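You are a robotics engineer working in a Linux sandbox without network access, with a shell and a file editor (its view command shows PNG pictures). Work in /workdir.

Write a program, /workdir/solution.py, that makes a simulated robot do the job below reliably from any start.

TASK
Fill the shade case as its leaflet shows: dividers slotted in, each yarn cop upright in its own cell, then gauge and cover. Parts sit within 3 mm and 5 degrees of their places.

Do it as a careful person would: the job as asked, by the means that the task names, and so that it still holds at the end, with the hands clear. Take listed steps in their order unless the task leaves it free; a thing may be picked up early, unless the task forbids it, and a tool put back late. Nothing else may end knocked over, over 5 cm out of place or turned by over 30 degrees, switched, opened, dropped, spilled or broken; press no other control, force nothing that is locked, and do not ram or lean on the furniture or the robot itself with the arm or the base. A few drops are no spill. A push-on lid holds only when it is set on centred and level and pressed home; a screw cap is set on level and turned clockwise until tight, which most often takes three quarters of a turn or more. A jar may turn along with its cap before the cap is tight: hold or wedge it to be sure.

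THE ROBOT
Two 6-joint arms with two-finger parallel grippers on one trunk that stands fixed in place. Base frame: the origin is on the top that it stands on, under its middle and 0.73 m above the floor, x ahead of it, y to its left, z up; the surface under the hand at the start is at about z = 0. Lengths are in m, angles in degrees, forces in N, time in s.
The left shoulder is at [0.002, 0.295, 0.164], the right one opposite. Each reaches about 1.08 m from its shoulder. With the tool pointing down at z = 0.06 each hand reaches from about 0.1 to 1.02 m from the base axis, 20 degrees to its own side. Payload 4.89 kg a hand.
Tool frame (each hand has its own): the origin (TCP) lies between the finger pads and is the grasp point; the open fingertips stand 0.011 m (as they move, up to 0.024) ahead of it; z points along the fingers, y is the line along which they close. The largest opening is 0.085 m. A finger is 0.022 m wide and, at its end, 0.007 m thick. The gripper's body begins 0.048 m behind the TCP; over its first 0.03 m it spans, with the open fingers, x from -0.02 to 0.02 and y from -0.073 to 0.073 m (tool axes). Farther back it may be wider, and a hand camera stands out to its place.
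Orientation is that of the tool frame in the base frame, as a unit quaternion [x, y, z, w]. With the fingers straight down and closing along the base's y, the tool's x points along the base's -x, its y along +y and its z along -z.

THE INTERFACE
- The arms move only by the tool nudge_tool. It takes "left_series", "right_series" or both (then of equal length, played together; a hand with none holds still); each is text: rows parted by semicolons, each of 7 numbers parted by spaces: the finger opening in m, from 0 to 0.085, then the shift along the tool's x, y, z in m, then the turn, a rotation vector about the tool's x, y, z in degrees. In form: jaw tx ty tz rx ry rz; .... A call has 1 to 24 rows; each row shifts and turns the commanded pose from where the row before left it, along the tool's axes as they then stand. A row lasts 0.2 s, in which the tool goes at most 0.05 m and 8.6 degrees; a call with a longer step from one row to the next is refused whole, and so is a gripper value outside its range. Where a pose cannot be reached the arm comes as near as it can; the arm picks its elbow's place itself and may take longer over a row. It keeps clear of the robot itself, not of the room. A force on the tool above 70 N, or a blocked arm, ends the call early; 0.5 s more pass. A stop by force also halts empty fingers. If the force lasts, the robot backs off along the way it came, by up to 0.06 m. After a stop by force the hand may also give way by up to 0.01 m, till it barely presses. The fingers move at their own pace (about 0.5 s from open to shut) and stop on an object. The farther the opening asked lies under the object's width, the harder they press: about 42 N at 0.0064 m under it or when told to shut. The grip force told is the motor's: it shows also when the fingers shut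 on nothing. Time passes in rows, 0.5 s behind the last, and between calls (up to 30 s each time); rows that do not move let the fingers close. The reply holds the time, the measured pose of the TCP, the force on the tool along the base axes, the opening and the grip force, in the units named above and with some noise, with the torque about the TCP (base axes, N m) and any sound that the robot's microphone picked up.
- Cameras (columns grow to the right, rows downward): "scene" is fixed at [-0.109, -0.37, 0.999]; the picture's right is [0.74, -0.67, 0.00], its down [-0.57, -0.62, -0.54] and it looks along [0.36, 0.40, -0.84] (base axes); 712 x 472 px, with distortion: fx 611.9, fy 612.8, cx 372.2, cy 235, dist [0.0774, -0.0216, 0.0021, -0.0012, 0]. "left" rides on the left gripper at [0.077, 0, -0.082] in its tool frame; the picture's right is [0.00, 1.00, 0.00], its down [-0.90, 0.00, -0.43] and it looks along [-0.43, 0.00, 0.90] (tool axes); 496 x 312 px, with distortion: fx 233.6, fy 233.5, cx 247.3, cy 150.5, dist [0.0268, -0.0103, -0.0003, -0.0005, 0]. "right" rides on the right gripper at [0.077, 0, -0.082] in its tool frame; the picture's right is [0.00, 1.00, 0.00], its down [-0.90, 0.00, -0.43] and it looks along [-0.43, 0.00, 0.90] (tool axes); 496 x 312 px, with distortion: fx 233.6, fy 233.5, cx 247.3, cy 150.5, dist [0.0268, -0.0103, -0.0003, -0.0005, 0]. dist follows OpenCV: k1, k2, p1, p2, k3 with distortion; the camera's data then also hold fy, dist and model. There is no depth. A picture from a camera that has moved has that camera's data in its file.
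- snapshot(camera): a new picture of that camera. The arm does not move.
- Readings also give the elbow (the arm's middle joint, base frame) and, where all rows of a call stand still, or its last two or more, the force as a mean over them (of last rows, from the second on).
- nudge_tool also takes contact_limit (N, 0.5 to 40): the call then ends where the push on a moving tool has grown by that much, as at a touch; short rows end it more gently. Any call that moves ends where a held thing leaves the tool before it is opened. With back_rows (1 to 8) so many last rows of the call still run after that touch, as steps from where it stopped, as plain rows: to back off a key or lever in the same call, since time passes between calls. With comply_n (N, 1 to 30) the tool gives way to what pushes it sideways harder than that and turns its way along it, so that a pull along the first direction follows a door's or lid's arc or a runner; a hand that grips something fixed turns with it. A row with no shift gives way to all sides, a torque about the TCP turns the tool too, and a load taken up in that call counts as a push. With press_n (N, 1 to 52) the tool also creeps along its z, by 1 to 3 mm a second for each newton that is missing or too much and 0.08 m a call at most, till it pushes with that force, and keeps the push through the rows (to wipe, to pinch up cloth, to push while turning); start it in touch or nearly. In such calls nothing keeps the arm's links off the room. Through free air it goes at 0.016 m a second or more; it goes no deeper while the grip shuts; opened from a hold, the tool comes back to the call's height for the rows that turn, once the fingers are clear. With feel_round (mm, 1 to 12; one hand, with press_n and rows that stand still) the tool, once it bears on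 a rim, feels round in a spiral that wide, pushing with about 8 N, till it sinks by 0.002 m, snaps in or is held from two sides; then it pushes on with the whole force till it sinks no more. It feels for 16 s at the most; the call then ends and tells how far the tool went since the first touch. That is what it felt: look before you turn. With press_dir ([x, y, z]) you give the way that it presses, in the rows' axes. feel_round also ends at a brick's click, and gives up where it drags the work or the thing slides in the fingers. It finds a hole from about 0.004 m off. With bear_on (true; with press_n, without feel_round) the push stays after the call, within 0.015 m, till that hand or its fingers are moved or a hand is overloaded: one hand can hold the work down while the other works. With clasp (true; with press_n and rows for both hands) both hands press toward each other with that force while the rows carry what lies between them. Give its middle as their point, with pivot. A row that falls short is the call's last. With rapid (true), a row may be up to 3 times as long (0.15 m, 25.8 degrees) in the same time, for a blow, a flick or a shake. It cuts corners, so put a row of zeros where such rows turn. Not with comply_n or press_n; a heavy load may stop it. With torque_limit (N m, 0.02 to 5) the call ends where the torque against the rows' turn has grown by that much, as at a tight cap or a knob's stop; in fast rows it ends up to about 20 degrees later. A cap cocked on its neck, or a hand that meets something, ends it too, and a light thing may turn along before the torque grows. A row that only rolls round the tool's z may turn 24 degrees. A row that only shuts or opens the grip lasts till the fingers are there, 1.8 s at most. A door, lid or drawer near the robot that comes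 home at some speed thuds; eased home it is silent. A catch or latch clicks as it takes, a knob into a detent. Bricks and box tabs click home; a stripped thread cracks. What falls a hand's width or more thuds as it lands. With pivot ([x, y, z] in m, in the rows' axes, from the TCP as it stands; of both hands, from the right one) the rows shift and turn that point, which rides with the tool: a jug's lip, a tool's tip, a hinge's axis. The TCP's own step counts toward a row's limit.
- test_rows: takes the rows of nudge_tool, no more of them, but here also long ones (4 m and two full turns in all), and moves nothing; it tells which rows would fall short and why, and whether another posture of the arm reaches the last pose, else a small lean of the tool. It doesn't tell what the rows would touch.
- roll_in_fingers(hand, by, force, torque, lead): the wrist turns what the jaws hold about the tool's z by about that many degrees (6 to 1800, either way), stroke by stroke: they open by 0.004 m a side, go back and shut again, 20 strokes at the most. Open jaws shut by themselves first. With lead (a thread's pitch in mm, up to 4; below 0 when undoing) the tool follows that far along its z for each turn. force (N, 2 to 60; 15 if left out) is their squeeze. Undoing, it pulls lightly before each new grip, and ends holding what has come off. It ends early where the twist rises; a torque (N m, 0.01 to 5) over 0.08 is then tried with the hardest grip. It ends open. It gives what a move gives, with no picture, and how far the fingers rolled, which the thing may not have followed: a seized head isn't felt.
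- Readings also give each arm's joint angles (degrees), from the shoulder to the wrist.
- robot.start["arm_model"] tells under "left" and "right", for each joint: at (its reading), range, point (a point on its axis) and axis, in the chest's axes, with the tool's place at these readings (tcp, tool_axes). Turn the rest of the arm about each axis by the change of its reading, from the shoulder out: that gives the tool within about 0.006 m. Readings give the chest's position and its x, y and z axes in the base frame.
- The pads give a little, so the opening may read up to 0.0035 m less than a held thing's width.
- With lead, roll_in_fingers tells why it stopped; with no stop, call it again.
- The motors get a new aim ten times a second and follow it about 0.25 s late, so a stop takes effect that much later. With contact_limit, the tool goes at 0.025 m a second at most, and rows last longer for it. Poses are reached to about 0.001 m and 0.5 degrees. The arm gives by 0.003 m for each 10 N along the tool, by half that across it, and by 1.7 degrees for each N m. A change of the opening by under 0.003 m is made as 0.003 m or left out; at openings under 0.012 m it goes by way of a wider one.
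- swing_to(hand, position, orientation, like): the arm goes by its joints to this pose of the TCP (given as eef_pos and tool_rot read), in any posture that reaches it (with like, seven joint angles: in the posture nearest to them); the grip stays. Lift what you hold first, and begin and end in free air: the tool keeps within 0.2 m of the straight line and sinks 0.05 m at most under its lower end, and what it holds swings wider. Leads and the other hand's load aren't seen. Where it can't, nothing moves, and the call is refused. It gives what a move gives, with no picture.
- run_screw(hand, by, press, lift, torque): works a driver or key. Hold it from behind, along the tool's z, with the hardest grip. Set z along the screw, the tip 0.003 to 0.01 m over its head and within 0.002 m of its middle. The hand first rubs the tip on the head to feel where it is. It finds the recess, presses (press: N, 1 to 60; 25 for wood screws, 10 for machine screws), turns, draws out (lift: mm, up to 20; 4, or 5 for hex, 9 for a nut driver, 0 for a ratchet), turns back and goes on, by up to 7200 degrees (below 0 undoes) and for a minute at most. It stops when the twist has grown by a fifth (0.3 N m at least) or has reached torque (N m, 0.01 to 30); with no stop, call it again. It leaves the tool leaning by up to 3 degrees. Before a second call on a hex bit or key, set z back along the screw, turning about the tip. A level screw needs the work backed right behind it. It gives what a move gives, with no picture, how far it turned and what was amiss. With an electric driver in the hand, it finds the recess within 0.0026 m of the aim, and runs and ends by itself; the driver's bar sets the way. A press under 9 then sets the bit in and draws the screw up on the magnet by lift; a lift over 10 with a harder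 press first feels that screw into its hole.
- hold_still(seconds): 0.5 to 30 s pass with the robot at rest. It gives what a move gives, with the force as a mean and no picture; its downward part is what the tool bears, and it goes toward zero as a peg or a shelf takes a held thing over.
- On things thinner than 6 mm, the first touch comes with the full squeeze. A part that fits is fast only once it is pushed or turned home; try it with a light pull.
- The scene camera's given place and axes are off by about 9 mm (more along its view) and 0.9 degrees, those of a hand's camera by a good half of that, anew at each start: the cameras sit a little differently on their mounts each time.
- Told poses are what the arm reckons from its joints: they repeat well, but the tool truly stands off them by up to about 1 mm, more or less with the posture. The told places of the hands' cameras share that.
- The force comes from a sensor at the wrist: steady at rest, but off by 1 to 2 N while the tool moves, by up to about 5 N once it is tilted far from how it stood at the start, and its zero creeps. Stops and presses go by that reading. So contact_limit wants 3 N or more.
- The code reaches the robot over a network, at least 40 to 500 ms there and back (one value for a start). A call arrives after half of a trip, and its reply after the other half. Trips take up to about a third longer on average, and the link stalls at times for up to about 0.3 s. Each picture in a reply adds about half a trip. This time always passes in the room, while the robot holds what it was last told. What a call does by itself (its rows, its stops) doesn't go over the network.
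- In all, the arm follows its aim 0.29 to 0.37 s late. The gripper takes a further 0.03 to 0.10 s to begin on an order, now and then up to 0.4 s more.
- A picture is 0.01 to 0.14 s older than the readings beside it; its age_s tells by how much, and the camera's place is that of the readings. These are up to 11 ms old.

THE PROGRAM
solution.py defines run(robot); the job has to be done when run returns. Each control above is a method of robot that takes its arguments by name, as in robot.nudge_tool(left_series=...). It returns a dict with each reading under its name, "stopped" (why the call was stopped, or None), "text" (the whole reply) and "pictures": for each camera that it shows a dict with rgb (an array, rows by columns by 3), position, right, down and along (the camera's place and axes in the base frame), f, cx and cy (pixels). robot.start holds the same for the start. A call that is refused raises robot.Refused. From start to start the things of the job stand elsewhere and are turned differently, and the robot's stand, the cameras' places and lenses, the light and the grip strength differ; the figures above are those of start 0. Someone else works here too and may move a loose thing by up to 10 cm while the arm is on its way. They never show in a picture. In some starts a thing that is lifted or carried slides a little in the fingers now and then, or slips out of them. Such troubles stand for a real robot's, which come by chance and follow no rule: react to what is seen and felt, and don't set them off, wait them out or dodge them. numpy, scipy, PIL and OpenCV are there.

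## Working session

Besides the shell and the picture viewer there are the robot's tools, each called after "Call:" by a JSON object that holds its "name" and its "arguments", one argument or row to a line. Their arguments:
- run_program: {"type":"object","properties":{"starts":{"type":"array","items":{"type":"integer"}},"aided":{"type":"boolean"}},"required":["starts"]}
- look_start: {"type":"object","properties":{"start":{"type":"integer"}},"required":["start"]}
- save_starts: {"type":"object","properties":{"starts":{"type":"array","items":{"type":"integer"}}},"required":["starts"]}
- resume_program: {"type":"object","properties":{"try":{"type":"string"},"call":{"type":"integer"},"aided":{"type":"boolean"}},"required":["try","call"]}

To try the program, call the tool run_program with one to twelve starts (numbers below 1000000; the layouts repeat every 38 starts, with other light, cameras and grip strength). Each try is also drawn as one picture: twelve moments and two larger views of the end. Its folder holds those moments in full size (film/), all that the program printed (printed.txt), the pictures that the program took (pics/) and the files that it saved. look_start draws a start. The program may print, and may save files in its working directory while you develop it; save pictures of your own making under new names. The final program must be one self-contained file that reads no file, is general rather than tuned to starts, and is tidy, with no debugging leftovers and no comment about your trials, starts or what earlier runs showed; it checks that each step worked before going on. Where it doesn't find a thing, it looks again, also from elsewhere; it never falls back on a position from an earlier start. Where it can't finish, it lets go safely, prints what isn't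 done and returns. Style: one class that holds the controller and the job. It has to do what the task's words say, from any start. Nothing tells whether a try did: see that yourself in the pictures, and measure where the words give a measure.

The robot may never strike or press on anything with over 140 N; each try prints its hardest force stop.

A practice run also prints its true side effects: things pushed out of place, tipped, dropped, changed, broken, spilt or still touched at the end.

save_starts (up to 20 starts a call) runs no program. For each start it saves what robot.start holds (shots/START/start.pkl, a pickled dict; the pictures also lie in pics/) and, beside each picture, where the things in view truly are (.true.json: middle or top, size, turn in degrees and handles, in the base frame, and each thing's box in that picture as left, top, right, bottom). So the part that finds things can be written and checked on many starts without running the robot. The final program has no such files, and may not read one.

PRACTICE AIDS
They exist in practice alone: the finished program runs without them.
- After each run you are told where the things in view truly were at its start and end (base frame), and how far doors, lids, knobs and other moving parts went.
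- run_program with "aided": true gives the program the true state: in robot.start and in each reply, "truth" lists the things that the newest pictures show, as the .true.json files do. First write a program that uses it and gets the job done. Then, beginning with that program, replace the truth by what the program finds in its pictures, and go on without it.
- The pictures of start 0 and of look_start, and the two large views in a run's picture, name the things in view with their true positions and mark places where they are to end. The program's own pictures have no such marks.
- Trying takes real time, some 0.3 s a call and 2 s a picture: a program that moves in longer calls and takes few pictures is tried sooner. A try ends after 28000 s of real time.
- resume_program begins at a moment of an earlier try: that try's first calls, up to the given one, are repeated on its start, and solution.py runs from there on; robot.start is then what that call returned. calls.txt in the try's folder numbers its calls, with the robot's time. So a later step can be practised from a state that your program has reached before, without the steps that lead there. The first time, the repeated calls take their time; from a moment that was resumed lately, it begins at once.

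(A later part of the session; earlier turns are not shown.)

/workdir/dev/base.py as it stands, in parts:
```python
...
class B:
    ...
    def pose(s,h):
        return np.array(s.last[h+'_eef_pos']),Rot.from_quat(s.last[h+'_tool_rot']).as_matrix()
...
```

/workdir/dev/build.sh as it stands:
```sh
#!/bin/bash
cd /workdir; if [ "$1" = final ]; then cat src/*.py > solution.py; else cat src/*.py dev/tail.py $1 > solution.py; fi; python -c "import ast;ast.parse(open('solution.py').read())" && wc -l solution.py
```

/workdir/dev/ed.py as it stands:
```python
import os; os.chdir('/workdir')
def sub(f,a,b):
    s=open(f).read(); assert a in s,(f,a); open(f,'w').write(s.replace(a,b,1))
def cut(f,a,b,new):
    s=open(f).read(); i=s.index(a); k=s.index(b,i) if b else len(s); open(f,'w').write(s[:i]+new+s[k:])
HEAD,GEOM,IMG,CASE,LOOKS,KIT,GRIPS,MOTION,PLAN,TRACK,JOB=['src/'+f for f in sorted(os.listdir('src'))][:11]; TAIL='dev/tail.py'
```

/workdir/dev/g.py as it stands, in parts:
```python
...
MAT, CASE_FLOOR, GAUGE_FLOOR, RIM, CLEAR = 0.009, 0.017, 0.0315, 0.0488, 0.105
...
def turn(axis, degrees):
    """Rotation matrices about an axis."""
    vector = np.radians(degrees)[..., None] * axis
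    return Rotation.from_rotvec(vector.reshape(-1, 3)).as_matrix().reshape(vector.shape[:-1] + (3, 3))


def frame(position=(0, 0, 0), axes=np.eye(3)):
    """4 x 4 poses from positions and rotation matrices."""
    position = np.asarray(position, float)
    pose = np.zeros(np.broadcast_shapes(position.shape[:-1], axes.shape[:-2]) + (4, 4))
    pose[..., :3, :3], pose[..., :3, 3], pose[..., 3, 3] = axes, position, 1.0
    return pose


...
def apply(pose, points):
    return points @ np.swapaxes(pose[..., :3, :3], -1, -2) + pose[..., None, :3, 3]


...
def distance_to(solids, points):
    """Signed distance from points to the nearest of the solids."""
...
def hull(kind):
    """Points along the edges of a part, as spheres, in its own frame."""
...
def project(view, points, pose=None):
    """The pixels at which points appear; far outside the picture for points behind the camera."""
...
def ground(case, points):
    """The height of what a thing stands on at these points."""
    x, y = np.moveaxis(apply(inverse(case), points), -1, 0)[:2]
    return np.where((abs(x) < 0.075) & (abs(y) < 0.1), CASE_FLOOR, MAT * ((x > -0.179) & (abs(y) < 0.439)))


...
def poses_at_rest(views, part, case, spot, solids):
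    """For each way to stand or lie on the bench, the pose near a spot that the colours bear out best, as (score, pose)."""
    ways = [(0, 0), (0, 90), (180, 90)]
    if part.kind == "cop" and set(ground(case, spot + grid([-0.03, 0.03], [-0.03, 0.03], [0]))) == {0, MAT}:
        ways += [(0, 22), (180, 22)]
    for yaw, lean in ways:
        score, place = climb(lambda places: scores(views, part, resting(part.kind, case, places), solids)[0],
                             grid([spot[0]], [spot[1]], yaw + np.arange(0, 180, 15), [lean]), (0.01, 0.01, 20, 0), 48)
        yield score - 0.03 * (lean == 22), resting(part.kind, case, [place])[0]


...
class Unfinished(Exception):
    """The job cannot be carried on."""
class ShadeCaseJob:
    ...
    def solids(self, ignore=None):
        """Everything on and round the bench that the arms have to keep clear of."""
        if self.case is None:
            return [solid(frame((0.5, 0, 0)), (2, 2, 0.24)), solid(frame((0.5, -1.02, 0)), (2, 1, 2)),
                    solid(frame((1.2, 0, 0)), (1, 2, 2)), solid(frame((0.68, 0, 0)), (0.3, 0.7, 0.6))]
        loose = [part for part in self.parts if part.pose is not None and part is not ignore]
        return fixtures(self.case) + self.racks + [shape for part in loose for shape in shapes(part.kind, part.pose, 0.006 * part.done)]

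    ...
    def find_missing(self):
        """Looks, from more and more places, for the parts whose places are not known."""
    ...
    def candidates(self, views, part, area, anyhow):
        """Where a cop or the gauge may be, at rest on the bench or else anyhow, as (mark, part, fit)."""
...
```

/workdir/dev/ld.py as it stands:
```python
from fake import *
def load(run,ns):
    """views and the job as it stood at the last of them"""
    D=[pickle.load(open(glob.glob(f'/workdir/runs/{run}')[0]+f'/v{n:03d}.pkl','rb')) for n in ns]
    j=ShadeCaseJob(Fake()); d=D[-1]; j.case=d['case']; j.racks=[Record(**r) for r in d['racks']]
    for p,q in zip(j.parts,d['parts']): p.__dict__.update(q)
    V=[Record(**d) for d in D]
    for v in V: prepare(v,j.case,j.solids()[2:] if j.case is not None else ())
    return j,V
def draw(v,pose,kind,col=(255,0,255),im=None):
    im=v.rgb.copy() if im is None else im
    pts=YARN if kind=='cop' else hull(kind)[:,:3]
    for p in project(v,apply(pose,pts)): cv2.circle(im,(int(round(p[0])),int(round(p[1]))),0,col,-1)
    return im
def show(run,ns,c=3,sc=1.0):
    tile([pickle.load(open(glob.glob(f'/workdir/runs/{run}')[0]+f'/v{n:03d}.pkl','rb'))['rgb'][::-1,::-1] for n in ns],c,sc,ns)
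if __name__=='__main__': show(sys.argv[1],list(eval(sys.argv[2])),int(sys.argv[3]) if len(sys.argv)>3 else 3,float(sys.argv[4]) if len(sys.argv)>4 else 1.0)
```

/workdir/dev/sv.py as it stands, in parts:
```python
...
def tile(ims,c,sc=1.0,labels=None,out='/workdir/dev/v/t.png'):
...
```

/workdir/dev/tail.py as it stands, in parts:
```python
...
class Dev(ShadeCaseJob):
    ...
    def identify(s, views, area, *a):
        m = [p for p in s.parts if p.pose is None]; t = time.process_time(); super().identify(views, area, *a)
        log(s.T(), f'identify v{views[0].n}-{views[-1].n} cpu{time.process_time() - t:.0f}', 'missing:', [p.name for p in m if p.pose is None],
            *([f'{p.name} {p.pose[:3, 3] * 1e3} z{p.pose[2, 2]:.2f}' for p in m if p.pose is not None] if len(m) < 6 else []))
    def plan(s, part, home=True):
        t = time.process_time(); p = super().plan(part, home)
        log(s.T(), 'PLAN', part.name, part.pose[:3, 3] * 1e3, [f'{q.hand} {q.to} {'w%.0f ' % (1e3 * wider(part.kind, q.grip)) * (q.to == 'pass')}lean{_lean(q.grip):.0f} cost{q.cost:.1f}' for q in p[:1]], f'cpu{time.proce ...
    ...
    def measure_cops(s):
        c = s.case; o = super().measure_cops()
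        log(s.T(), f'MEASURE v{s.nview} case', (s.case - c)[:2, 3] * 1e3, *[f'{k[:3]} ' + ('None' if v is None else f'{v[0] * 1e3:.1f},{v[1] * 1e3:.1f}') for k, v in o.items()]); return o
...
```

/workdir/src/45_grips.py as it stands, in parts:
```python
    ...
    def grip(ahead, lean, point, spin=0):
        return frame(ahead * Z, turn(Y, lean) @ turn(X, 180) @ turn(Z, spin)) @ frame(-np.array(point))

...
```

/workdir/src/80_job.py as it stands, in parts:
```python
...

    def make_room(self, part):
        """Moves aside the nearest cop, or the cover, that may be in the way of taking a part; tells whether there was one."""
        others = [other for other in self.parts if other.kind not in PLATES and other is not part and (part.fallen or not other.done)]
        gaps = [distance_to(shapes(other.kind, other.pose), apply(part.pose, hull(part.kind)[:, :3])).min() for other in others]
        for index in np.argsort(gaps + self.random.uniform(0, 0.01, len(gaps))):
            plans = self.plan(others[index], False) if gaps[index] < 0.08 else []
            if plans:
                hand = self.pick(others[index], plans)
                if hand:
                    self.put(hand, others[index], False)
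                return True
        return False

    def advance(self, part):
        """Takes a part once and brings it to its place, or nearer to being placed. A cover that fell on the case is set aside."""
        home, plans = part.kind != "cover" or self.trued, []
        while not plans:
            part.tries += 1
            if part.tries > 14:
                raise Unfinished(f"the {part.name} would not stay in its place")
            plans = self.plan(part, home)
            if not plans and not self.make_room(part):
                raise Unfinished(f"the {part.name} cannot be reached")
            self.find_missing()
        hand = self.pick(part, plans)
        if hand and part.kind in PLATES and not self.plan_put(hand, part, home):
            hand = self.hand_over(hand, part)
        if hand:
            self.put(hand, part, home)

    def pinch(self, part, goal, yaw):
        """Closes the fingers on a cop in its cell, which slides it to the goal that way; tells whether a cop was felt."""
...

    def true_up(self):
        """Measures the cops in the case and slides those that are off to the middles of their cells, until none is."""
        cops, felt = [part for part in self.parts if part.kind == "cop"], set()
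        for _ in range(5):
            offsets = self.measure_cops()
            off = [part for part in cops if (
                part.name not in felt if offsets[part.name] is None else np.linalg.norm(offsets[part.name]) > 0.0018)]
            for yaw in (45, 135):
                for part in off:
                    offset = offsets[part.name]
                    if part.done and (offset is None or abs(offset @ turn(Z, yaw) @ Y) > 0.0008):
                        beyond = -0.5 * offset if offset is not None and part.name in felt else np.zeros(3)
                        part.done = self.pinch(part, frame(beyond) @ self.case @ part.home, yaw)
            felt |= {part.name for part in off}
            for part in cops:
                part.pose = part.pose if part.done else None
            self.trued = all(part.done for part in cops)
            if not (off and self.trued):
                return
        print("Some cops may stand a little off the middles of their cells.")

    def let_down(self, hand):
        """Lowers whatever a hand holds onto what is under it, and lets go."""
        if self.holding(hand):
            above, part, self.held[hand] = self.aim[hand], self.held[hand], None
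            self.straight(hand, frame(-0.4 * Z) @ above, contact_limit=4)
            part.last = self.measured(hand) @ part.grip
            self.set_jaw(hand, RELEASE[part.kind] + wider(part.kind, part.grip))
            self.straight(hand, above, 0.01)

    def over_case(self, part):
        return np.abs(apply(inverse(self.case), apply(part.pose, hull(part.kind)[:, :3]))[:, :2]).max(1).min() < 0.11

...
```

Call:
{"name": "run_program", "arguments": {
  "starts": [23,29,32,39,4,13],
  "aided": true
}}

```text
start 23: the program ran to its end; ended at 1737 s after 849 calls; force stops 0; side effects: none; picture: runs/030_start23/film.png
truly, at the start (base frame, m): long divider middle [0.176, 0.27, 0.026], turned -90.0 degrees; long divider middle [0.226, 0.27, 0.026], turned -90.0 degrees; short divider middle [0.371, -0.17, 0.026], turned 0.0 degrees; short divider middle [0.371, -0.21, 0.026], turned 0.0 degrees; short divider middle [0.371, -0.25, 0.026], turned 0.0 degrees; red yarn cop middle [0.224, -0.26, 0.044], turned -130.0 degrees; pink yarn cop middle [0.25, -0.36, 0.044], turned 69.0 degrees; orange yarn cop middle [0.33, -0.288, 0.044], turned 80.0 degrees; yellow yarn cop middle [0.487, -0.235, 0.044], turned 168.0 degrees; green yarn cop middle [0.191, -0.329, 0.027], turned -63.0 degrees; teal yarn cop middle [0.312, -0.397, 0.044], turned -5.0 degrees; blue yarn cop middle [0.14, 0.049, 0.044], turned 132.0 degrees; white yarn cop middle [0.395, -0.437, 0.044], turned -177.0 degrees; grey yarn cop middle [0.478, -0.114, 0.044], turned 108.0 degrees; brown yarn cop middle [0.47, -0.329, 0.044], turned 180.0 degrees; black yarn cop middle [0.08, -0.123, 0.018], turned -92.0 degrees
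truly, at the end (base frame, m): long divider middle [0.28, -0.01, 0.032], turned -90.0 degrees; long divider middle [0.33, -0.01, 0.032], turned -90.0 degrees; short divider middle [0.305, 0.04, 0.032], turned 0.0 degrees; short divider middle [0.305, -0.01, 0.032], turned 0.0 degrees; short divider middle [0.305, -0.06, 0.032], turned 0.0 degrees; red yarn cop middle [0.356, 0.064, 0.052], turned -54.0 degrees; pink yarn cop middle [0.356, 0.015, 0.052], turned -169.0 degrees; orange yarn cop middle [0.355, -0.036, 0.052], turned 149.0 degrees; yellow yarn cop middle [0.356, -0.085, 0.052], turned -149.0 degrees; green yarn cop middle [0.307, 0.065, 0.052], turned -125.0 degrees; teal yarn cop middle [0.306, 0.014, 0.052], turned 96.0 degrees; blue yarn cop middle [0.306, -0.036, 0.052], turned 117.0 degrees; purple yarn cop middle [0.305, -0.085, 0.052], turned 60.0 degrees; white yarn cop middle [0.256, 0.065, 0.052], turned -113.0 degrees; grey yarn cop middle [0.256, 0.015, 0.052], turned 157.0 degrees; brown yarn cop middle [0.255, -0.035, 0.052], turned -124.0 degrees
The case is filled and covered.

start 29: the program ran to its end; ended at 1997 s after 878 calls; force stops 1, the hardest at 70 N; side effects: none; picture: runs/030_start29/film.png
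truly, at the start (base frame, m): long divider middle [0.225, 0.32, 0.026], turned -90.0 degrees; long divider middle [0.275, 0.32, 0.026], turned -90.0 degrees; short divider middle [0.42, -0.12, 0.026], turned 0.0 degrees; short divider middle [0.42, -0.16, 0.026], turned 0.0 degrees; short divider middle [0.42, -0.2, 0.026], turned 0.0 degrees; red yarn cop middle [0.222, -0.232, 0.044], turned -110.0 degrees; pink yarn cop middle [0.2, -0.047, 0.044], turned -86.0 degrees; orange yarn cop middle [0.26, -0.363, 0.044], turned 81.0 degrees; yellow yarn cop middle [0.491, 0.008, 0.044], turned 93.0 degrees; green yarn cop middle [0.377, -0.342, 0.044], turned 175.0 degrees; teal yarn cop middle [0.5, -0.058, 0.044], turned -94.0 degrees; blue yarn cop middle [0.193, 0.033, 0.044], turned -118.0 degrees; purple yarn cop middle [0.198, -0.455, 0.018], turned -179.0 degrees; white yarn cop middle [0.388, -0.45, 0.018], turned 177.0 degrees; grey yarn cop middle [0.405, -0.28, 0.044], turned 12.0 degrees; brown yarn cop middle [0.48, -0.453, 0.018], turned -5.0 degrees
truly, at the end (base frame, m): long divider middle [0.33, 0.04, 0.032], turned -90.0 degrees; long divider middle [0.379, 0.04, 0.032], turned -90.0 degrees; short divider middle [0.355, 0.04, 0.032], turned 0.0 degrees; short divider middle [0.355, 0.09, 0.032], turned 0.0 degrees; short divider middle [0.355, -0.01, 0.032], turned 0.0 degrees; red yarn cop middle [0.404, 0.115, 0.052], turned -96.0 degrees; pink yarn cop middle [0.404, 0.065, 0.052], turned -55.0 degrees; orange yarn cop middle [0.405, 0.015, 0.052], turned -125.0 degrees; yellow yarn cop middle [0.404, -0.035, 0.052], turned 107.0 degrees; green yarn cop middle [0.355, 0.115, 0.052], turned -136.0 degrees; teal yarn cop middle [0.354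, 0.064, 0.052], turned -73.0 degrees; blue yarn cop middle [0.354, 0.014, 0.052], turned -142.0 degrees; purple yarn cop middle [0.354, -0.035, 0.052], turned 21.0 degrees; white yarn cop middle [0.304, 0.116, 0.052], turned 35.0 degrees; grey yarn cop middle [0.304, 0.065, 0.052], turned 39.0 degrees; brown yarn cop middle [0.305, 0.016, 0.052], turned 56.0 degrees
The case is filled and covered.

start 32: the program ran to its end; ended at 1698 s after 779 calls; force stops 0; side effects: none; picture: runs/030_start32/film.png
truly, at the start (base frame, m): long divider middle [0.225, 0.32, 0.026], turned -90.0 degrees; long divider middle [0.275, 0.32, 0.026], turned -90.0 degrees; short divider middle [0.42, -0.12, 0.026], turned 0.0 degrees; short divider middle [0.42, -0.16, 0.026], turned 0.0 degrees; short divider middle [0.42, -0.2, 0.026], turned 0.0 degrees; red yarn cop middle [0.379, -0.36, 0.044], turned -46.0 degrees; pink yarn cop middle [0.5, -0.07, 0.044], turned 116.0 degrees; orange yarn cop middle [0.497, -0.341, 0.044], turned 17.0 degrees; yellow yarn cop middle [0.239, -0.283, 0.044], turned -165.0 degrees; green yarn cop middle [0.128, -0.317, 0.018], turned -89.0 degrees; teal yarn cop middle [0.492, -0.245, 0.044], turned 5.0 degrees; blue yarn cop middle [0.2, 0.004, 0.044], turned -170.0 degrees; purple yarn cop middle [0.125, -0.1, 0.018], turned 92.0 degrees; white yarn cop middle [0.238, -0.362, 0.044], turned -22.0 degrees; grey yarn cop middle [0.35, -0.251, 0.044], turned -94.0 degrees; brown yarn cop middle [0.126, -0.228, 0.018], turned 93.0 degrees
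truly, at the end (base frame, m): long divider middle [0.33, 0.04, 0.032], turned -90.0 degrees; long divider middle [0.38, 0.04, 0.032], turned -90.0 degrees; short divider middle [0.354, 0.04, 0.032], turned 0.0 degrees; short divider middle [0.354, -0.01, 0.032], turned 0.0 degrees; short divider middle [0.354, 0.09, 0.032], turned 0.0 degrees; red yarn cop middle [0.404, 0.115, 0.052], turned 23.0 degrees; pink yarn cop middle [0.405, 0.067, 0.052], turned 153.0 degrees; orange yarn cop middle [0.405, 0.015, 0.052], turned 73.0 degrees; yellow yarn cop middle [0.405, -0.035, 0.052], turned 178.0 degrees; green yarn cop middle [0.355, 0.115, 0.052], turned 100.0 degrees; teal yarn cop middle [0.355, 0.064, 0.052], turned 80.0 degrees; blue yarn cop middle [0.355, 0.015, 0.052], turned 174.0 degrees; purple yarn cop middle [0.354, -0.035, 0.052], turned -14.0 degrees; white yarn cop middle [0.306, 0.114, 0.052], turned 92.0 degrees; grey yarn cop middle [0.304, 0.063, 0.052], turned -39.0 degrees; brown yarn cop middle [0.304, 0.015, 0.052], turned -63.0 degrees
Stopped: the grey cop cannot be reached.
Not done: grey cop, cover.

start 39: the program ran to its end; ended at 1956 s after 862 calls; force stops 0; side effects: none; picture: runs/030_start39/film.png
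truly, at the start (base frame, m): long divider middle [0.225, 0.32, 0.026], turned -90.0 degrees; long divider middle [0.275, 0.32, 0.026], turned -90.0 degrees; short divider middle [0.42, -0.12, 0.026], turned 0.0 degrees; short divider middle [0.42, -0.16, 0.026], turned 0.0 degrees; short divider middle [0.42, -0.2, 0.026], turned 0.0 degrees; pink yarn cop middle [0.194, -0.108, 0.044], turned 149.0 degrees; orange yarn cop middle [0.286, -0.258, 0.044], turned 82.0 degrees; yellow yarn cop middle [0.434, -0.271, 0.044], turned -90.0 degrees; teal yarn cop middle [0.321, -0.442, 0.018], turned -180.0 degrees; blue yarn cop middle [0.257, -0.338, 0.044], turned 41.0 degrees; purple yarn cop middle [0.391, -0.453, 0.018], turned 2.0 degrees; white yarn cop middle [0.504, -0.273, 0.044], turned -14.0 degrees; grey yarn cop middle [0.382, -0.272, 0.044], turned -78.0 degrees; brown yarn cop middle [0.264, -0.177, 0.044], turned 16.0 degrees; black yarn cop middle [0.211, -0.252, 0.044], turned 85.0 degrees; brass wraps gauge middle [0.33, 0.34, 0.032], turned -90.0 degrees
truly, at the end (base frame, m): long divider middle [0.329, 0.04, 0.032], turned -90.0 degrees; long divider middle [0.379, 0.04, 0.032], turned -90.0 degrees; short divider middle [0.354, -0.01, 0.032], turned 0.0 degrees; short divider middle [0.354, 0.04, 0.032], turned 0.0 degrees; short divider middle [0.354, 0.09, 0.032], turned 0.0 degrees; red yarn cop middle [0.406, 0.116, 0.052], turned -102.0 degrees; pink yarn cop middle [0.406, 0.065, 0.052], turned -109.0 degrees; orange yarn cop middle [0.405, 0.015, 0.052], turned 158.0 degrees; yellow yarn cop middle [0.404, -0.034, 0.052], turned -31.0 degrees; green yarn cop middle [0.354, 0.116, 0.052], turned -158.0 degrees; teal yarn cop middle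 [0.354, 0.065, 0.052], turned 11.0 degrees; blue yarn cop middle [0.355, 0.015, 0.052], turned -164.0 degrees; purple yarn cop middle [0.355, -0.035, 0.052], turned 123.0 degrees; white yarn cop middle [0.304, 0.115, 0.052], turned 38.0 degrees; grey yarn cop middle [0.305, 0.065, 0.052], turned -33.0 degrees; brown yarn cop middle [0.303, 0.015, 0.052], turned 36.0 degrees
Stopped: the grey cop cannot be reached.
Not done: grey cop, cover.

start 4: the program ran to its end; ended at 1773 s after 802 calls; force stops 0; side effects: none; picture: runs/030_start4/film.png
truly, at the start (base frame, m): long divider middle [0.176, 0.27, 0.026], turned -90.0 degrees; long divider middle [0.226, 0.27, 0.026], turned -90.0 degrees; short divider middle [0.371, -0.17, 0.026], turned 0.0 degrees; short divider middle [0.371, -0.21, 0.026], turned 0.0 degrees; short divider middle [0.371, -0.25, 0.026], turned 0.0 degrees; red yarn cop middle [0.075, -0.178, 0.018], turned 88.0 degrees; pink yarn cop middle [0.265, -0.503, 0.018], turned -178.0 degrees; orange yarn cop middle [0.463, -0.423, 0.044], turned -115.0 degrees; yellow yarn cop middle [0.477, -0.299, 0.044], turned -1.0 degrees; teal yarn cop middle [0.482, -0.065, 0.044], turned 169.0 degrees; blue yarn cop middle [0.319, -0.317, 0.044], turned 44.0 degrees; purple yarn cop middle [0.143, -0.094, 0.044], turned -47.0 degrees; white yarn cop middle [0.202, -0.19, 0.044], turned 27.0 degrees; grey yarn cop middle [0.15, -0.028, 0.044], turned 162.0 degrees; brown yarn cop middle [0.339, -0.492, 0.018], turned 179.0 degrees; black yarn cop middle [0.231, -0.337, 0.044], turned 98.0 degrees
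truly, at the end (base frame, m): long divider middle [0.28, -0.01, 0.032], turned -90.0 degrees; long divider middle [0.33, -0.01, 0.032], turned -90.0 degrees; short divider middle [0.305, 0.04, 0.032], turned 0.0 degrees; short divider middle [0.305, -0.01, 0.032], turned 0.0 degrees; short divider middle [0.305, -0.06, 0.032], turned 0.0 degrees; red yarn cop middle [0.356, 0.065, 0.052], turned 123.0 degrees; pink yarn cop middle [0.355, 0.014, 0.052], turned 12.0 degrees; orange yarn cop middle [0.355, -0.036, 0.052], turned -63.0 degrees; yellow yarn cop middle [0.355, -0.085, 0.052], turned 46.0 degrees; green yarn cop middle [0.309, 0.07, 0.054], turned -171.0 degrees; teal yarn cop middle [0.305, 0.015, 0.052], turned -159.0 degrees; blue yarn cop middle [0.305, -0.036, 0.052], turned 94.0 degrees; purple yarn cop middle [0.305, -0.086, 0.052], turned -47.0 degrees; white yarn cop middle [0.255, 0.066, 0.052], turned 11.0 degrees; grey yarn cop middle [0.256, 0.015, 0.052], turned 169.0 degrees; brown yarn cop middle [0.256, -0.035, 0.052], turned 20.0 degrees
Stopped: the green cop cannot be reached.
Not done: green cop, cover.

start 13: the program ran to its end; ended at 1960 s after 914 calls; force stops 0; side effects: none; picture: runs/030_start13/film.png
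truly, at the start (base frame, m): long divider middle [0.175, 0.22, 0.026], turned -90.0 degrees; long divider middle [0.225, 0.22, 0.026], turned -90.0 degrees; short divider middle [0.371, -0.22, 0.026], turned 0.0 degrees; short divider middle [0.371, -0.26, 0.026], turned 0.0 degrees; short divider middle [0.371, -0.3, 0.026], turned 0.0 degrees; red yarn cop middle [0.265, -0.536, 0.018], turned 0.0 degrees; pink yarn cop middle [0.141, 0.035, 0.044], turned 171.0 degrees; orange yarn cop middle [0.464, -0.547, 0.018], turned 3.0 degrees; yellow yarn cop middle [0.464, -0.397, 0.044], turned 136.0 degrees; green yarn cop middle [0.24, -0.413, 0.044], turned -159.0 degrees; teal yarn cop middle [0.253, -0.289, 0.044], turned -32.0 degrees; purple yarn cop middle [0.072, -0.118, 0.018], turned -85.0 degrees; white yarn cop middle [0.404, -0.412, 0.044], turned 87.0 degrees; grey yarn cop middle [0.157, -0.029, 0.044], turned 104.0 degrees; brown yarn cop middle [0.175, -0.375, 0.044], turned 29.0 degrees; brass wraps gauge middle [0.28, 0.24, 0.032], turned -90.0 degrees
truly, at the end (base frame, m): long divider middle [0.28, -0.061, 0.032], turned -90.0 degrees; long divider middle [0.33, -0.061, 0.032], turned -90.0 degrees; short divider middle [0.305, -0.01, 0.032], turned 0.0 degrees; short divider middle [0.305, -0.061, 0.032], turned 0.0 degrees; short divider middle [0.305, -0.111, 0.032], turned 0.0 degrees; red yarn cop middle [0.355, 0.015, 0.052], turned -146.0 degrees; pink yarn cop middle [0.356, -0.036, 0.052], turned 118.0 degrees; orange yarn cop middle [0.355, -0.085, 0.052], turned -41.0 degrees; yellow yarn cop middle [0.356, -0.136, 0.052], turned -144.0 degrees; green yarn cop middle [0.305, 0.015, 0.052], turned 37.0 degrees; teal yarn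 cop middle [0.305, -0.036, 0.052], turned -29.0 degrees; blue yarn cop middle [0.306, -0.085, 0.052], turned -109.0 degrees; purple yarn cop middle [0.305, -0.136, 0.052], turned -90.0 degrees; white yarn cop middle [0.255, 0.014, 0.052], turned 124.0 degrees; grey yarn cop middle [0.255, -0.037, 0.052], turned 100.0 degrees; brown yarn cop middle [0.256, -0.086, 0.052], turned -126.0 degrees
The case is filled and covered.
```

```bash
cd /workdir/dev; python dg.py '030_*' | grep -v 'grip v.* True' | awk '/^==/{p=0;print;next} /MEASURE/{p=1} p||/STOP|SHORT/' | cut -c1-150
```

```text
== 030_start4
[594 1274s] MEASURE v73 pinches0 whi1.3,2.4
[612 1312s] MEASURE v78 pinches1 
[612 gauge: SOUND 623 heard: thud
[624 1340s] DROPPED gauge 3 9
[624 1340s] LOST gauge w0.0 at [253.3 76.5 146.8]
[644 1390s] FALLEN v80-88 gauge ['m0.66', 'm0.82', 'c0.08'] [303.9 207.3 11.7] cpu7
[655 1419s] MEASURE v93 pinches0 
[655 gauge: LEVEL [0. -0. 0.5]
[674 1480s] HANDOVER right left
[715 1563s] MEASURE v101 pinches0 
[726 1588s] DROPPED cover 4 9
[726 1588s] LOST cover w20.8 at [324. 31.5 171.3]
[746 1634s] FALLEN v103-111 cover ['m0.37', 'm0.59'] [378.2 156. 85.6] cpu10
[746 cover: down False [0.4 -0.4 8.4]
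[777 1710s] MEASURE v118 pinches0 greNone
[746 cover: SHORT send<straight<pinch<true_up stopped in row 3 (right hand): the force on the tool changed left [-0.1 -0.4 -15.8] q [49. 16. 112. 128.
[746 cover: pinch green cop 135 False
[794 1748s] identify v119-121 cpu1 missing: [] green cop [312.9 72.6 35. ] z0.00
AUDIT [] [0.5 -0.4 -0.4] -0.09 green cop [3.9 5. 2.5] tilt20 yaw-171.0 black cop unseen gauge unseen cover unseen
[802 1773s] END ['green cop', 'cover']
== 030_start13
[652 black cop: SHORT send<straight<pick<advance left [65.6 -0.8 -96.1] q [97. 34. 83. 113. 125. 98.] F [1.0, 0.5, -0.1]
[692 black cop: STOP 702 stopped in row 5 (left hand): the held thing left the tool; the commanded pose is now the measured one
[692 black cop: SHORT send<straight<pick<advance stopped in row 5 (left hand): the held thing left the tool; left [0.5 0.2 23.3] q [67. 52. 63. 144. 1
[746 1598s] MEASURE v95 pinches0 whi1.9,1.2
[762 1631s] MEASURE v100 pinches1 
[762 cover: SOUND 772 heard: thud
[773 1659s] DROPPED cover 3 4
[773 1659s] LOST cover w21.1 at [485.9 319.6 158.1]
[792 1702s] FALLEN v102-110 cover ['m0.61', 'm0.65'] [474. 316.7 61.6] cpu8
[804 1731s] DROPPED gauge 1 9
[804 1731s] LOST gauge w0.0 at [275.1 111. 152.5]
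[824 1778s] FALLEN v112-120 gauge ['m0.45', 'm0.51', 'c0.03'] [280. 231.8 37.7] cpu7
[835 1805s] MEASURE v125 pinches0 
   (x1)
AUDIT [] [0.2 0.2 -0.6] 0.20 black cop unseen gauge [0.6 0.1 -0.5] tilt0 yaw-90.0 cover unseen
[914 1960s] END []
== 030_start23
[572 1139s] MEASURE v66 pinches0 pin1.9,1.3 whi1.7,1.1
[595 1185s] MEASURE v71 pinches2 
[595 gauge: SOUND 604 heard: thud
[605 1208s] DROPPED gauge 7 13
[605 1208s] LOST gauge w0.0 at [248.3 67.3 156.5]
[625 1253s] FALLEN v73-81 gauge ['m0.80', 'm0.76', 'c0.02'] [249.8 181.4 17.3] cpu8
[636 1280s] MEASURE v86 pinches0 
[636 gauge: LEVEL [-0. -0. -2.5]
[658 1342s] HANDOVER left right
[700 1416s] MEASURE v94 pinches0 
[712 1443s] DROPPED cover 9 12
[712 1443s] LOST cover w21.2 at [297.6 -10.8 157.6]
[718 1452s] FALLEN v96-98 cover ['m0.12'] None cpu4
[736 1490s] FALLEN v99-107 cover ['m0.62', 'm0.58'] [324.3 58.9 93.2] cpu11
[736 cover: down False [-0. -0. 24.]
[765 1552s] MEASURE v114 pinches0 ora1.5,-1.3 whi1.9,1.4 gre2.2,-1.8
[797 1617s] MEASURE v119 pinches3 
[797 cover: confirm v120  False sh0.38/151 moved [6.3 -3.6 -0. ]
[797 cover: pick None None
[818 1665s] FALLEN v121-129 cover ['m0.61', 'm0.47'] [462.7 271.5 61.7] cpu8
AUDIT [] [0.5 -0. -0.6] -0.17 gauge unseen cover unseen
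[849 1737s] END []
== 030_start29
[583 1308s] MEASURE v70 pinches0 yel0.9,-1.6
[601 1350s] MEASURE v75 pinches1 whi1.7,0.7
[620 1394s] MEASURE v80 pinches1 yel-0.6,-1.7
[638 1435s] MEASURE v85 pinches1 
[649 1463s] DROPPED gauge 7 9
[649 1463s] LOST gauge w0.0 at [268.5 40.4 126.9]
[668 1507s] FALLEN v87-95 gauge ['m0.64', 'm0.74', 'c0.05'] [232. 82.9 16.6] cpu8
[668 gauge: STOP 675 stopped in row 1 (left hand): the force on the tool passed its limit at 70 N (the readings are from after the stop); the commande
[668 gauge: SHORT send<set_jaw<pick<advance stopped in row 1 (left hand): the force on the tool passed i left [-0.3 -0.1 -3.3] q [51. 5. 147. 162. 102
[668 gauge: LEVEL [0. -0. 0.8]
[688 1570s] HANDOVER left right
[732 1658s] MEASURE v103 pinches0 yel0.9,1.6 whiNone gre2.8,0.0
[668 gauge: pinch grey cop 135 False
[765 1732s] identify v104-106 cpu0 missing: [] grey cop [304.5 67.2 51.5] z1.00
[765 grey cop: confirm v107  True sh0.48/61 moved [1. 0.9 0. ] err[-0.5 1.2 -0.5] tilt0/0
[765 grey cop: SHORT send<straight<pick<advance stopped in row 3 (right hand): the force on the tool changed left [0.6 -0.4 -16.1] q [49. 16. 111. 128
[765 grey cop: pick None None
[777 1762s] identify v108-110 cpu1 missing: [] grey cop [304.2 67. 51.5] z1.00
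[777 grey cop: confirm v111  True sh0.45/64 moved [1.6 0.9 0. ] err[-0.2 0.9 -0.5] tilt0/0
[804 1820s] MEASURE v117 pinches4 
[804 cover: SOUND 815 heard: thud
[816 1847s] DROPPED cover 2 9
[816 1847s] LOST cover w20.6 at [417.1 155.4 183.6]
[836 1893s] FALLEN v119-127 cover ['m0.29', 'm0.58'] [464.5 281.4 61.8] cpu8
[847 1923s] MEASURE v132 pinches0 
AUDIT [] [-0.3 -0.2 -0.2] -0.18 black cop unseen gauge unseen cover unseen
[878 1997s] END []
== 030_start32
[381 green cop: SHORT send<travel<go<carry left [246.7 -41.4 -18.2] q [69. 38. 67. 99. 82. -96.] F [0.2, 0.7, -0.6]
[567 1202s] MEASURE v68 pinches0 bro2.5,0.1
[592 1256s] MEASURE v73 pinches2 
[603 1282s] DROPPED gauge 6 9
[603 1282s] LOST gauge w0.0 at [270.5 39.9 128.4]
[623 1328s] FALLEN v75-83 gauge ['m0.23', 'm0.66', 'c0.08'] [288.7 206.5 11.3] cpu8
[634 1359s] MEASURE v88 pinches0 
[634 gauge: SHORT send<straight<pick<advance stopped in row 4 (right hand): the force on the tool changed left [0.5 -0.7 -3.1] q [64. 47. 68. 97. 100.
[634 gauge: LEVEL [0. -0. -0.9]
[655 1417s] HANDOVER right left
[700 1502s] MEASURE v96 pinches0 
[711 1527s] DROPPED cover 5 9
[711 1527s] LOST cover w21.1 at [352.2 47.1 160.1]
[731 1572s] FALLEN v98-106 cover ['m0.25', 'm0.64'] [425. 152.4 88.2] cpu10
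[731 cover: down False [0.7 0.7 21.1]
[760 1641s] MEASURE v113 pinches0 gre-0.8,-1.9
[731 cover: pinch grey cop 135 False
[766 1653s] identify v114-116 cpu1 missing: [] grey cop [303.4 62.9 51.5] z1.00
AUDIT [] [0.6 -0.2 -0.6] -0.18 pink cop [0.5 2.2 0.5] tilt0 yaw153.0 grey cop [-0.5 -2.2 0.5] tilt0 yaw-39.0 black cop unseen gauge unseen cover unsee
[779 1698s] END ['grey cop', 'cover']
== 030_start39
[597 1329s] MEASURE v74 pinches0 gre2.3,1.0 whi2.7,0.9
[637 1416s] MEASURE v79 pinches4 yel-1.0,-1.5
[656 1459s] MEASURE v84 pinches1 
[656 gauge: SOUND 666 heard: thud
[667 1485s] DROPPED gauge 1 9
[667 1485s] LOST gauge w0.0 at [325.3 211. 150. ]
[687 1535s] FALLEN v86-94 gauge ['m0.39', 'm0.58', 'c0.05'] [328.3 332.8 38.3] err[-0.7 -0.2 0.3] tilt12/12 cpu7
[698 1564s] MEASURE v99 pinches0 
   (x1)
[765 1711s] DROPPED cover 15 21
[765 1711s] LOST cover w21.2 at [346.6 40.1 215.3]
[772 1728s] FALLEN v109-111 cover ['m0.09'] None cpu4
   (x1)
[798 1802s] FALLEN v115-123 cover ['m0.34', 'm0.36'] [389.1 78.4 107.8] cpu12
[826 1868s] MEASURE v130 pinches0 yel-2.9,-2.0 pur-1.5,-1.9 gre2.9,-1.7
[798 cover: pinch grey cop 135 False
[852 1926s] identify v131-133 cpu1 missing: [] grey cop [303.9 65.3 51.5] z1.00
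AUDIT [] [0.4 0.1 0. ] 0.11 red cop [2.1 0.9 0.5] tilt0 yaw-102.0 black cop unseen gauge unseen cover unseen
[862 1956s] END ['grey cop', 'cover']
```

```bash
cd /workdir/dev; grep -v '^      \.' ../runs/030_start29/log.txt | sed -n '/MEASURE v85/,/MEASURE v117/p' | cut -c1-230 | head -32; for s in 4 13 23 32 39; do grep -B1 -A1 'verify.*gauge' ../runs/030_start$s/log.txt | grep MEAS | cut -c1-200;  grep -B40 'verify.*gauge' ../runs/030_start$s/log.txt | grep 'slot' | tail -1; done; python ld.py 030_start29 '[96,97,98,101,102,103]'
```

```text
[638 1435s] MEASURE v85 case [-0.2 -0.1] red -0.0,-0.7 pin 0.1,0.2 ora 0.5,-0.7 yel 1.0,1.4 gre 0.2,-0.2 tea -0.6,-0.9 blu 0.0,-1.4 pur -0.1,-0.9 whi 1.0,-0.3 gre -0.1,0.3 bro 0.1,0.6 bla -0.1,-1.3
[638 1435s] PLAN gauge [328.9 341.5  32. ] ['right home lean0 cost1.1'] cpu0.6
   confirm v86 gauge True sh0.96/45 moved [ 1.9 -2.  -0. ] 
   pick right w4.9 lean-0
[649 1463s] DROPPED gauge 7 9
   travel failed right [649 1463s]
[649 1463s] LOST gauge w0.0 at [268.5  40.4 126.9]
[655 1475s] identify v87-89 cpu0 missing: ['gauge']
[668 1507s] FALLEN v87-95 gauge ['m0.64', 'm0.74', 'c0.05'] [232.   82.9  16.6]  cpu8
[668 1507s] PLAN gauge [232.   82.9  16.6] ['left pass w65 lean-90 cost6.4'] cpu0.8
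   confirm v96 gauge True sh0.94/80 moved [0.5 0.6 1. ] 
   STOP 675 stopped in row 1 (left hand): the force on the tool passed its limit at 70 N (the readings are from after the stop); the commanded pose is now the measured one
   SHORT send<set_jaw<pick<advance stopped in row 1 (left hand): the force on the tool passed i left [-0.3 -0.1 -3.3] q [ 51.   5. 147. 162. 102.  49.] F [-0.1, 0.1, -1.8]
   pick left w70.0 lean-90
   LEVEL [ 0.  -0.   0.8]
[688 1570s] HANDOVER left right
   grip v97 True sh0.77/43 [-1.4  0.2 -0. ] -0.0 
   slot True calls 26 [ 0.3  1.  -0.7]
   verify v98 gauge True sh0.81/48 [0.7 0.7 1.2] 
[732 1658s] MEASURE v103 case [0.2 0.1] red 0.0,-0.7 pin 0.0,0.2 ora 0.5,-0.6 yel 0.9,1.6 gre 0.4,-0.2 tea -0.6,-0.8 blu -0.2,-1.2 pur -0.3,-0.8 whi None gre 2.8,0.0 bro -0.1,0.6 bla -0.4,-0.7
   pinch white cop 45 True
   pinch grey cop 45 True
   pinch yellow cop 135 True
   pinch white cop 135 True
   pinch grey cop 135 False
[765 1732s] identify v104-106 cpu0 missing: [] grey cop [304.5  67.2  51.5] z1.00
[765 1732s] PLAN grey cop [304.5  67.2  51.5] ['right home lean0 cost3.7'] cpu0.2
   confirm v107 grey cop True sh0.48/61 moved [1.  0.9 0. ] err[-0.5  1.2 -0.5] tilt0/0
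   SHORT send<straight<pick<advance stopped in row 3 (right hand): the force on the tool changed left [  0.6  -0.4 -16.1] q [ 49.  16. 111. 128.  90.  11.] F [0.3, -1.2, 1.6]
   pick None None
[777 1762s] identify v108-110 cpu1 missing: [] grey cop [304.2  67.   51.5] z1.00
[777 1762s] PLAN grey cop [304.2  67.   51.5] ['right home lean0 cost3.7'] cpu0.2
[715 1563s] MEASURE v101 case [0.2 0.3] red 0.3,-0.1 pin -0.4,0.6 ora -0.2,-0.4 yel 0.2,0.4 gre 0.9,1.3 tea -0.6,-0.2 blu 0.1,-0.5 pur -0.2,-1.1 whi -0.2,1.0 gre 0.6,-0.3 bro 0.4,0.3 bla 0.8,0.5
   slot True calls 21 [ 0.3 -3.  -0.8]
[886 1900s] MEASURE v133 case [-0.1 -0.7] red 0.1,0.0 pin 0.9,-0.9 ora -0.5,-0.0 yel -0.1,-1.0 gre -0.5,0.7 tea -0.5,-0.1 blu 0.5,0.2 pur -0.3,-0.5 whi 0.3,-0.3 gre -0.7,-1.1 bro -0.2,-0.1 bla -0.1,-1
   slot True calls 23 [ 0.4  1.  -2.1]
[700 1416s] MEASURE v94 case [ 0.1 -0.2] red 0.4,-0.1 pin 0.5,-0.0 ora 0.8,0.2 yel 0.6,0.5 gre 0.9,0.2 tea 0.4,-0.6 blu 0.3,-0.5 pur -0.2,0.3 whi 0.3,0.1 gre 0.9,-0.8 bro 0.1,-0.0 bla 0.8,-0.6
   slot True calls 24 [ 0.2  0.5 -0.7]
[700 1502s] MEASURE v96 case [-0. -0.] red -1.1,0.1 pin 0.5,-0.4 ora 0.4,-0.2 yel 0.7,0.3 gre 0.8,-0.3 tea -0.2,0.4 blu 0.3,0.5 pur -0.2,0.4 whi 1.7,-0.4 gre 1.2,-0.2 bro -0.6,-0.4 bla 1.4,-0.4
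   slot True calls 26 [-0.1  2.1 -0.7]
[753 1679s] MEASURE v107 case [-0.  -0.2] red 1.3,0.1 pin 1.7,0.0 ora 0.5,-0.5 yel 0.2,-0.4 gre -0.4,0.4 tea -0.4,-0.8 blu 0.2,-0.1 pur 0.5,-0.7 whi 0.1,0.2 gre -0.6,-0.4 bro -1.0,-0.8 bla -0.5,1.4
   slot True calls 26 [ 0.2  0.5 -0.2]
```

View /workdir/dev/v/t.png

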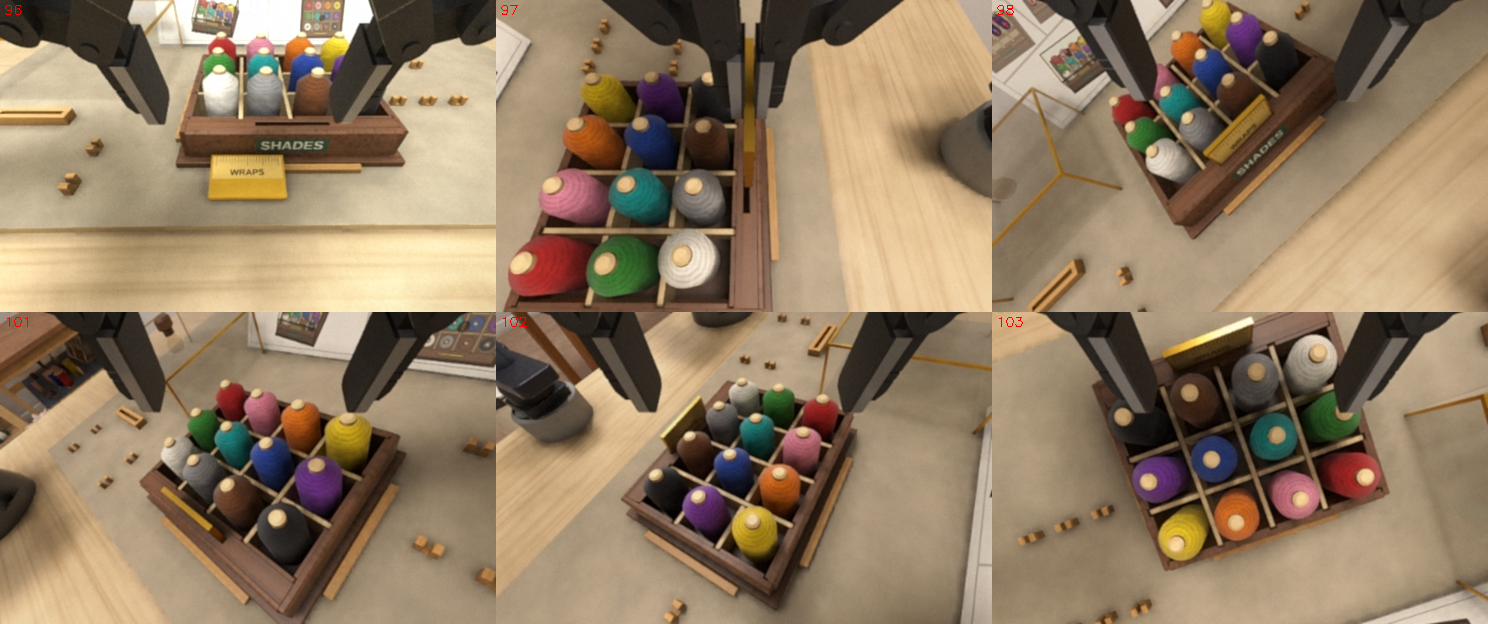

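```bash
cd /workdir/dev; cat > /tmp/a.py <<'EOF'
from ld import *
R='030_start4'
ns=[114,116,118,119,120,121]
j,V=load(R,ns)
t=[t for t in V[-1].truth if 'green' in t['name']][0]; print(t)
ims=[]
for v in V:
    c=project(v,np.array(t['centre'])).astype(int); 
    im=cv2.getRectSubPix(v.rgb,(160,120),(float(c[0]),float(c[1])))
    ims.append(cv2.resize(im,None,fx=2.4,fy=2.4,interpolation=cv2.INTER_CUBIC)[::-1,::-1])
tile(ims,3,1.0,ns)
p=[q for q in j.parts if q.name=='green cop'][0]; area=np.repeat(t['centre'][:2],2)+np.array([-.14,.14,-.14,.14])
for anyhow in (False,True):
    for m,_,f in j.candidates(V[3:],p,area,anyhow):
        H=apply(f.pose,hull('cop')[:,:3])
        print(anyhow,f'{m:.2f} {f.share:.2f} {f.tried}',(f.pose[:3,3]-t['centre'])*1e3,f'{np.degrees(np.arccos(f.pose[2,2])):.0f}',f'{distance_to(j.solids()[2:],H).min()*1e3:.1f} {distance_to(j.solids()[5:],f.pose[:3,3])*1e3:.1f}')
EOF
./pd /tmp/a.py; grep -n 'def hull' -A16 ../src/*.py | cut -d- -f3- | cut -c1-170
```

```text
{'name': 'green yarn cop', 'centre': [0.309, 0.07, 0.054], 'size': [0.036, 0.036, 0.069], 'yaw': -171.0, 'tilt': 20, 'foot_top_z': [0.015, 0.094]}
False 0.24 0.42 108 [  3.6   1.7 -19.1] 90 -2.2 15.8
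False 0.22 0.39 110 [ -0.5   1.9 -18.2] 90 -3.7 15.7
False 0.07 0.21 108 [  4.5  10.7 -19.5] 90 -4.2 6.8
True 0.32 0.46 120 [ -1.2  -1.5 -12.4] 100 -3.2 19.1
True 0.23 0.40 100 [ -4.7   1.4 -13.3] 64 -7.0 16.2
True 0.29 0.42 45 [ 12.8   6.4 -40.9] 122 -14.4 -3.5
True 0.38 0.50 126 [-1.  -0.4  0.7] 148 2.2 19.0
True 0.56 0.69 169 [ 0.4 -0.1 -1.2] 18 -1.7 18.2
True 0.25 0.34 142 [ 5.   0.9 25.5] 176 10.3 27.5
../src/10_geom.py:195:def hull(kind):
    """Points along the edges of a part, as spheres, in its own frame."""
    half = np.array(SIZE[kind]) / 2
    if kind == "cop":
        points = np.concatenate([turn(Z, np.arange(0, 360, 45)) @ (0.018 * X + z * Z) for z in (-0.034, -0.01, 0.015)]
                                + [[0.03 * Z]])
    else:
        points = grid(*[np.linspace(-h, h, int(h / 0.01) + 1) if h > 0.005 else [0.0] for h in half])
        points = points[(np.abs(points) > half - 0.004).sum(1) >= 2]
    return np.c_[points, np.zeros(len(points))]
```

View /workdir/dev/v/t.png

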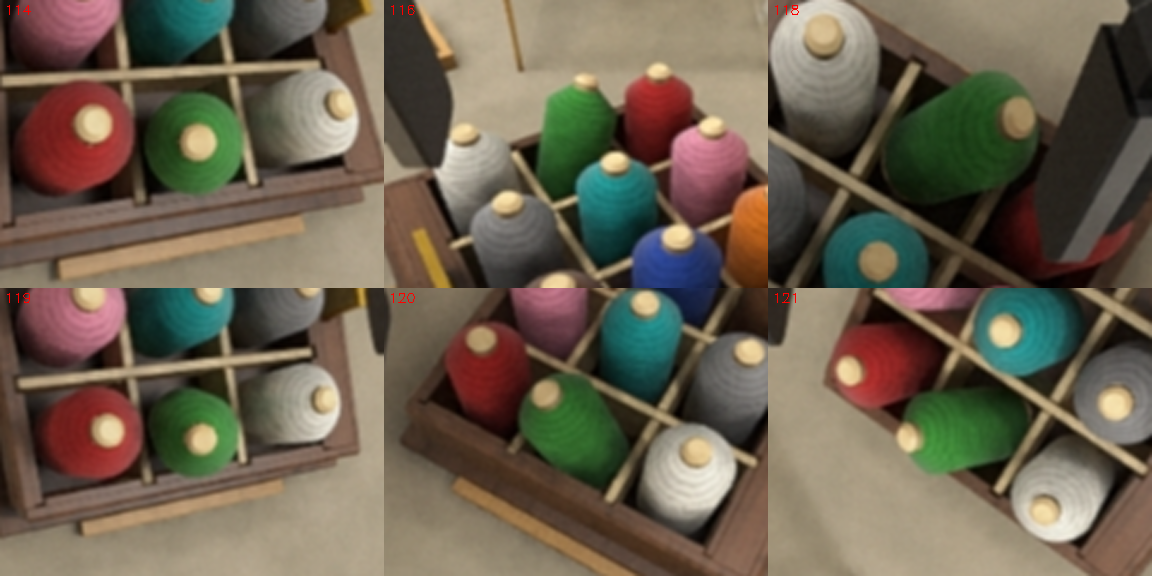

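```bash
cd /workdir/dev; cat > /tmp/e.py <<'EOF'
from ed import *
sub(KIT,'''    ways = [(0, 0), (0, 90), (180, 90)]
''','''    ways = [(0, 0)] + [(0, 90), (180, 90)] * int(ground(case, spot) < CASE_FLOOR)
''')
cut(JOB,'    def make_room','        gaps = [','''    def make_room(self, part):
        """Moves aside the nearest of the parts that may be in the way of taking this one; tells whether there was one."""
        from_case = ("cop", "gauge") if part.fallen or self.over_case(part) else ()
        others = [other for other in self.parts if other is not part and other.kind in (from_case if other.done else ("cop", "cover"))]
''')
cut(JOB,'''                raise Unfinished(f"the {part.name} would not stay''','''            self.find_missing()
        hand = self.pick''','''                raise Unfinished(f"the {part.name} could not be brought to its place")
            plans = self.plan(part, home)
            if not plans and not self.make_room(part):
                part.pose, part.tries = None, part.tries + 2
''')
cut(JOB,'    def true_up','    def let_down','''    def true_up(self):
        """Measures the cops in the case and slides those that are off to the middles of their cells, until none is."""
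        cops, felt = [part for part in self.parts if part.kind == "cop"], set()
        for _ in range(5):
            offsets, pinched = self.measure_cops(), set()
            off = [part for part in cops if part.done and (
                part.name not in felt if offsets[part.name] is None else np.linalg.norm(offsets[part.name]) > 0.0018)]
            for yaw in (45, 135):
                for part in off:
                    offset = offsets[part.name]
                    beyond = -0.5 * offset if offset is not None and part.name in felt else np.zeros(3)
                    if (offset is None or abs(offset @ turn(Z, yaw) @ Y) > 0.0008) and self.pinch(
                            part, frame(beyond) @ self.case @ part.home, yaw):
                        pinched.add(part.name)
            felt |= pinched
            for part in cops:
                if not part.done or (offsets[part.name] is None and part.name not in felt):
                    part.done, part.pose = False, None
            self.trued = all(part.done for part in cops)
            if not (pinched and self.trued):
                break
        if off and self.trued:
            print("May stand a little off the middle of its cell: " + ", ".join(part.name for part in off) + ".")

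''')
EOF
./pd /tmp/e.py; sed -n '/def advance/,/def pinch/p' ../src/80_job.py; cat > /tmp/a.py <<'EOF'
from ld import *
j,V=load('030_start4',[119,120,121])
p=[q for q in j.parts if q.name=='green cop'][0]; area=np.array([.17,.45,-.07,.21])
j.identify(V,area); print(p.pose); j.identify(V,area,True); print(p.pose)
for pl in j.plan(p)[:3]: print(pl.hand,pl.to,pl.cost,np.degrees(np.arctan2(pl.grip[0, 2], -pl.grip[2, 2])))
for q in j.parts[5:]:
    if q is not p and q.done: print(q.name,[(pl.hand,pl.to,round(pl.cost,1)) for pl in j.plan(q,False)[:1]])
EOF
./build.sh; ./pd /tmp/a.py
```

```text
    def advance(self, part):
        """Takes a part once and brings it to its place, or nearer to being placed. A cover that fell on the case is set aside."""
        home, plans = part.kind != "cover" or self.trued, []
        while not plans:
            part.tries += 1
            if part.tries > 14:
                raise Unfinished(f"the {part.name} could not be brought to its place")
            plans = self.plan(part, home)
            if not plans and not self.make_room(part):
                part.pose, part.tries = None, part.tries + 2
            self.find_missing()
        hand = self.pick(part, plans)
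        if hand and part.kind in PLATES and not self.plan_put(hand, part, home):
            hand = self.hand_over(hand, part)
        if hand:
            self.put(hand, part, home)

    def pinch(self, part, goal, yaw):
2120 solution.py
[[ 1.  -0.3  0.   0.3]
 [ 0.3  1.   0.   0.1]
 [ 0.   0.   1.   0.1]
 [ 0.   0.   0.   1. ]]
[[ 1.  -0.3  0.   0.3]
 [ 0.3  1.   0.   0.1]
 [ 0.   0.   1.   0.1]
 [ 0.   0.   0.   1. ]]
right home 2.5836908197543584 0.0
right home 2.5936018753827974 0.0
right home 3.17648155523333 12.0
red cop [('right', 'stand', np.float64(5.4))]
pink cop [('right', 'stand', np.float64(4.9))]
orange cop [('right', 'stand', np.float64(4.8))]
yellow cop [('right', 'stand', np.float64(4.8))]
teal cop [('right', 'stand', np.float64(4.7))]
blue cop [('right', 'stand', np.float64(4.6))]
purple cop [('right', 'stand', np.float64(4.8))]
white cop [('right', 'stand', np.float64(5.0))]
grey cop [('right', 'stand', np.float64(4.9))]
brown cop [('right', 'stand', np.float64(6.2))]
black cop [('right', 'stand', np.float64(4.9))]
gauge [('right', 'stand', np.float64(2.6))]
```

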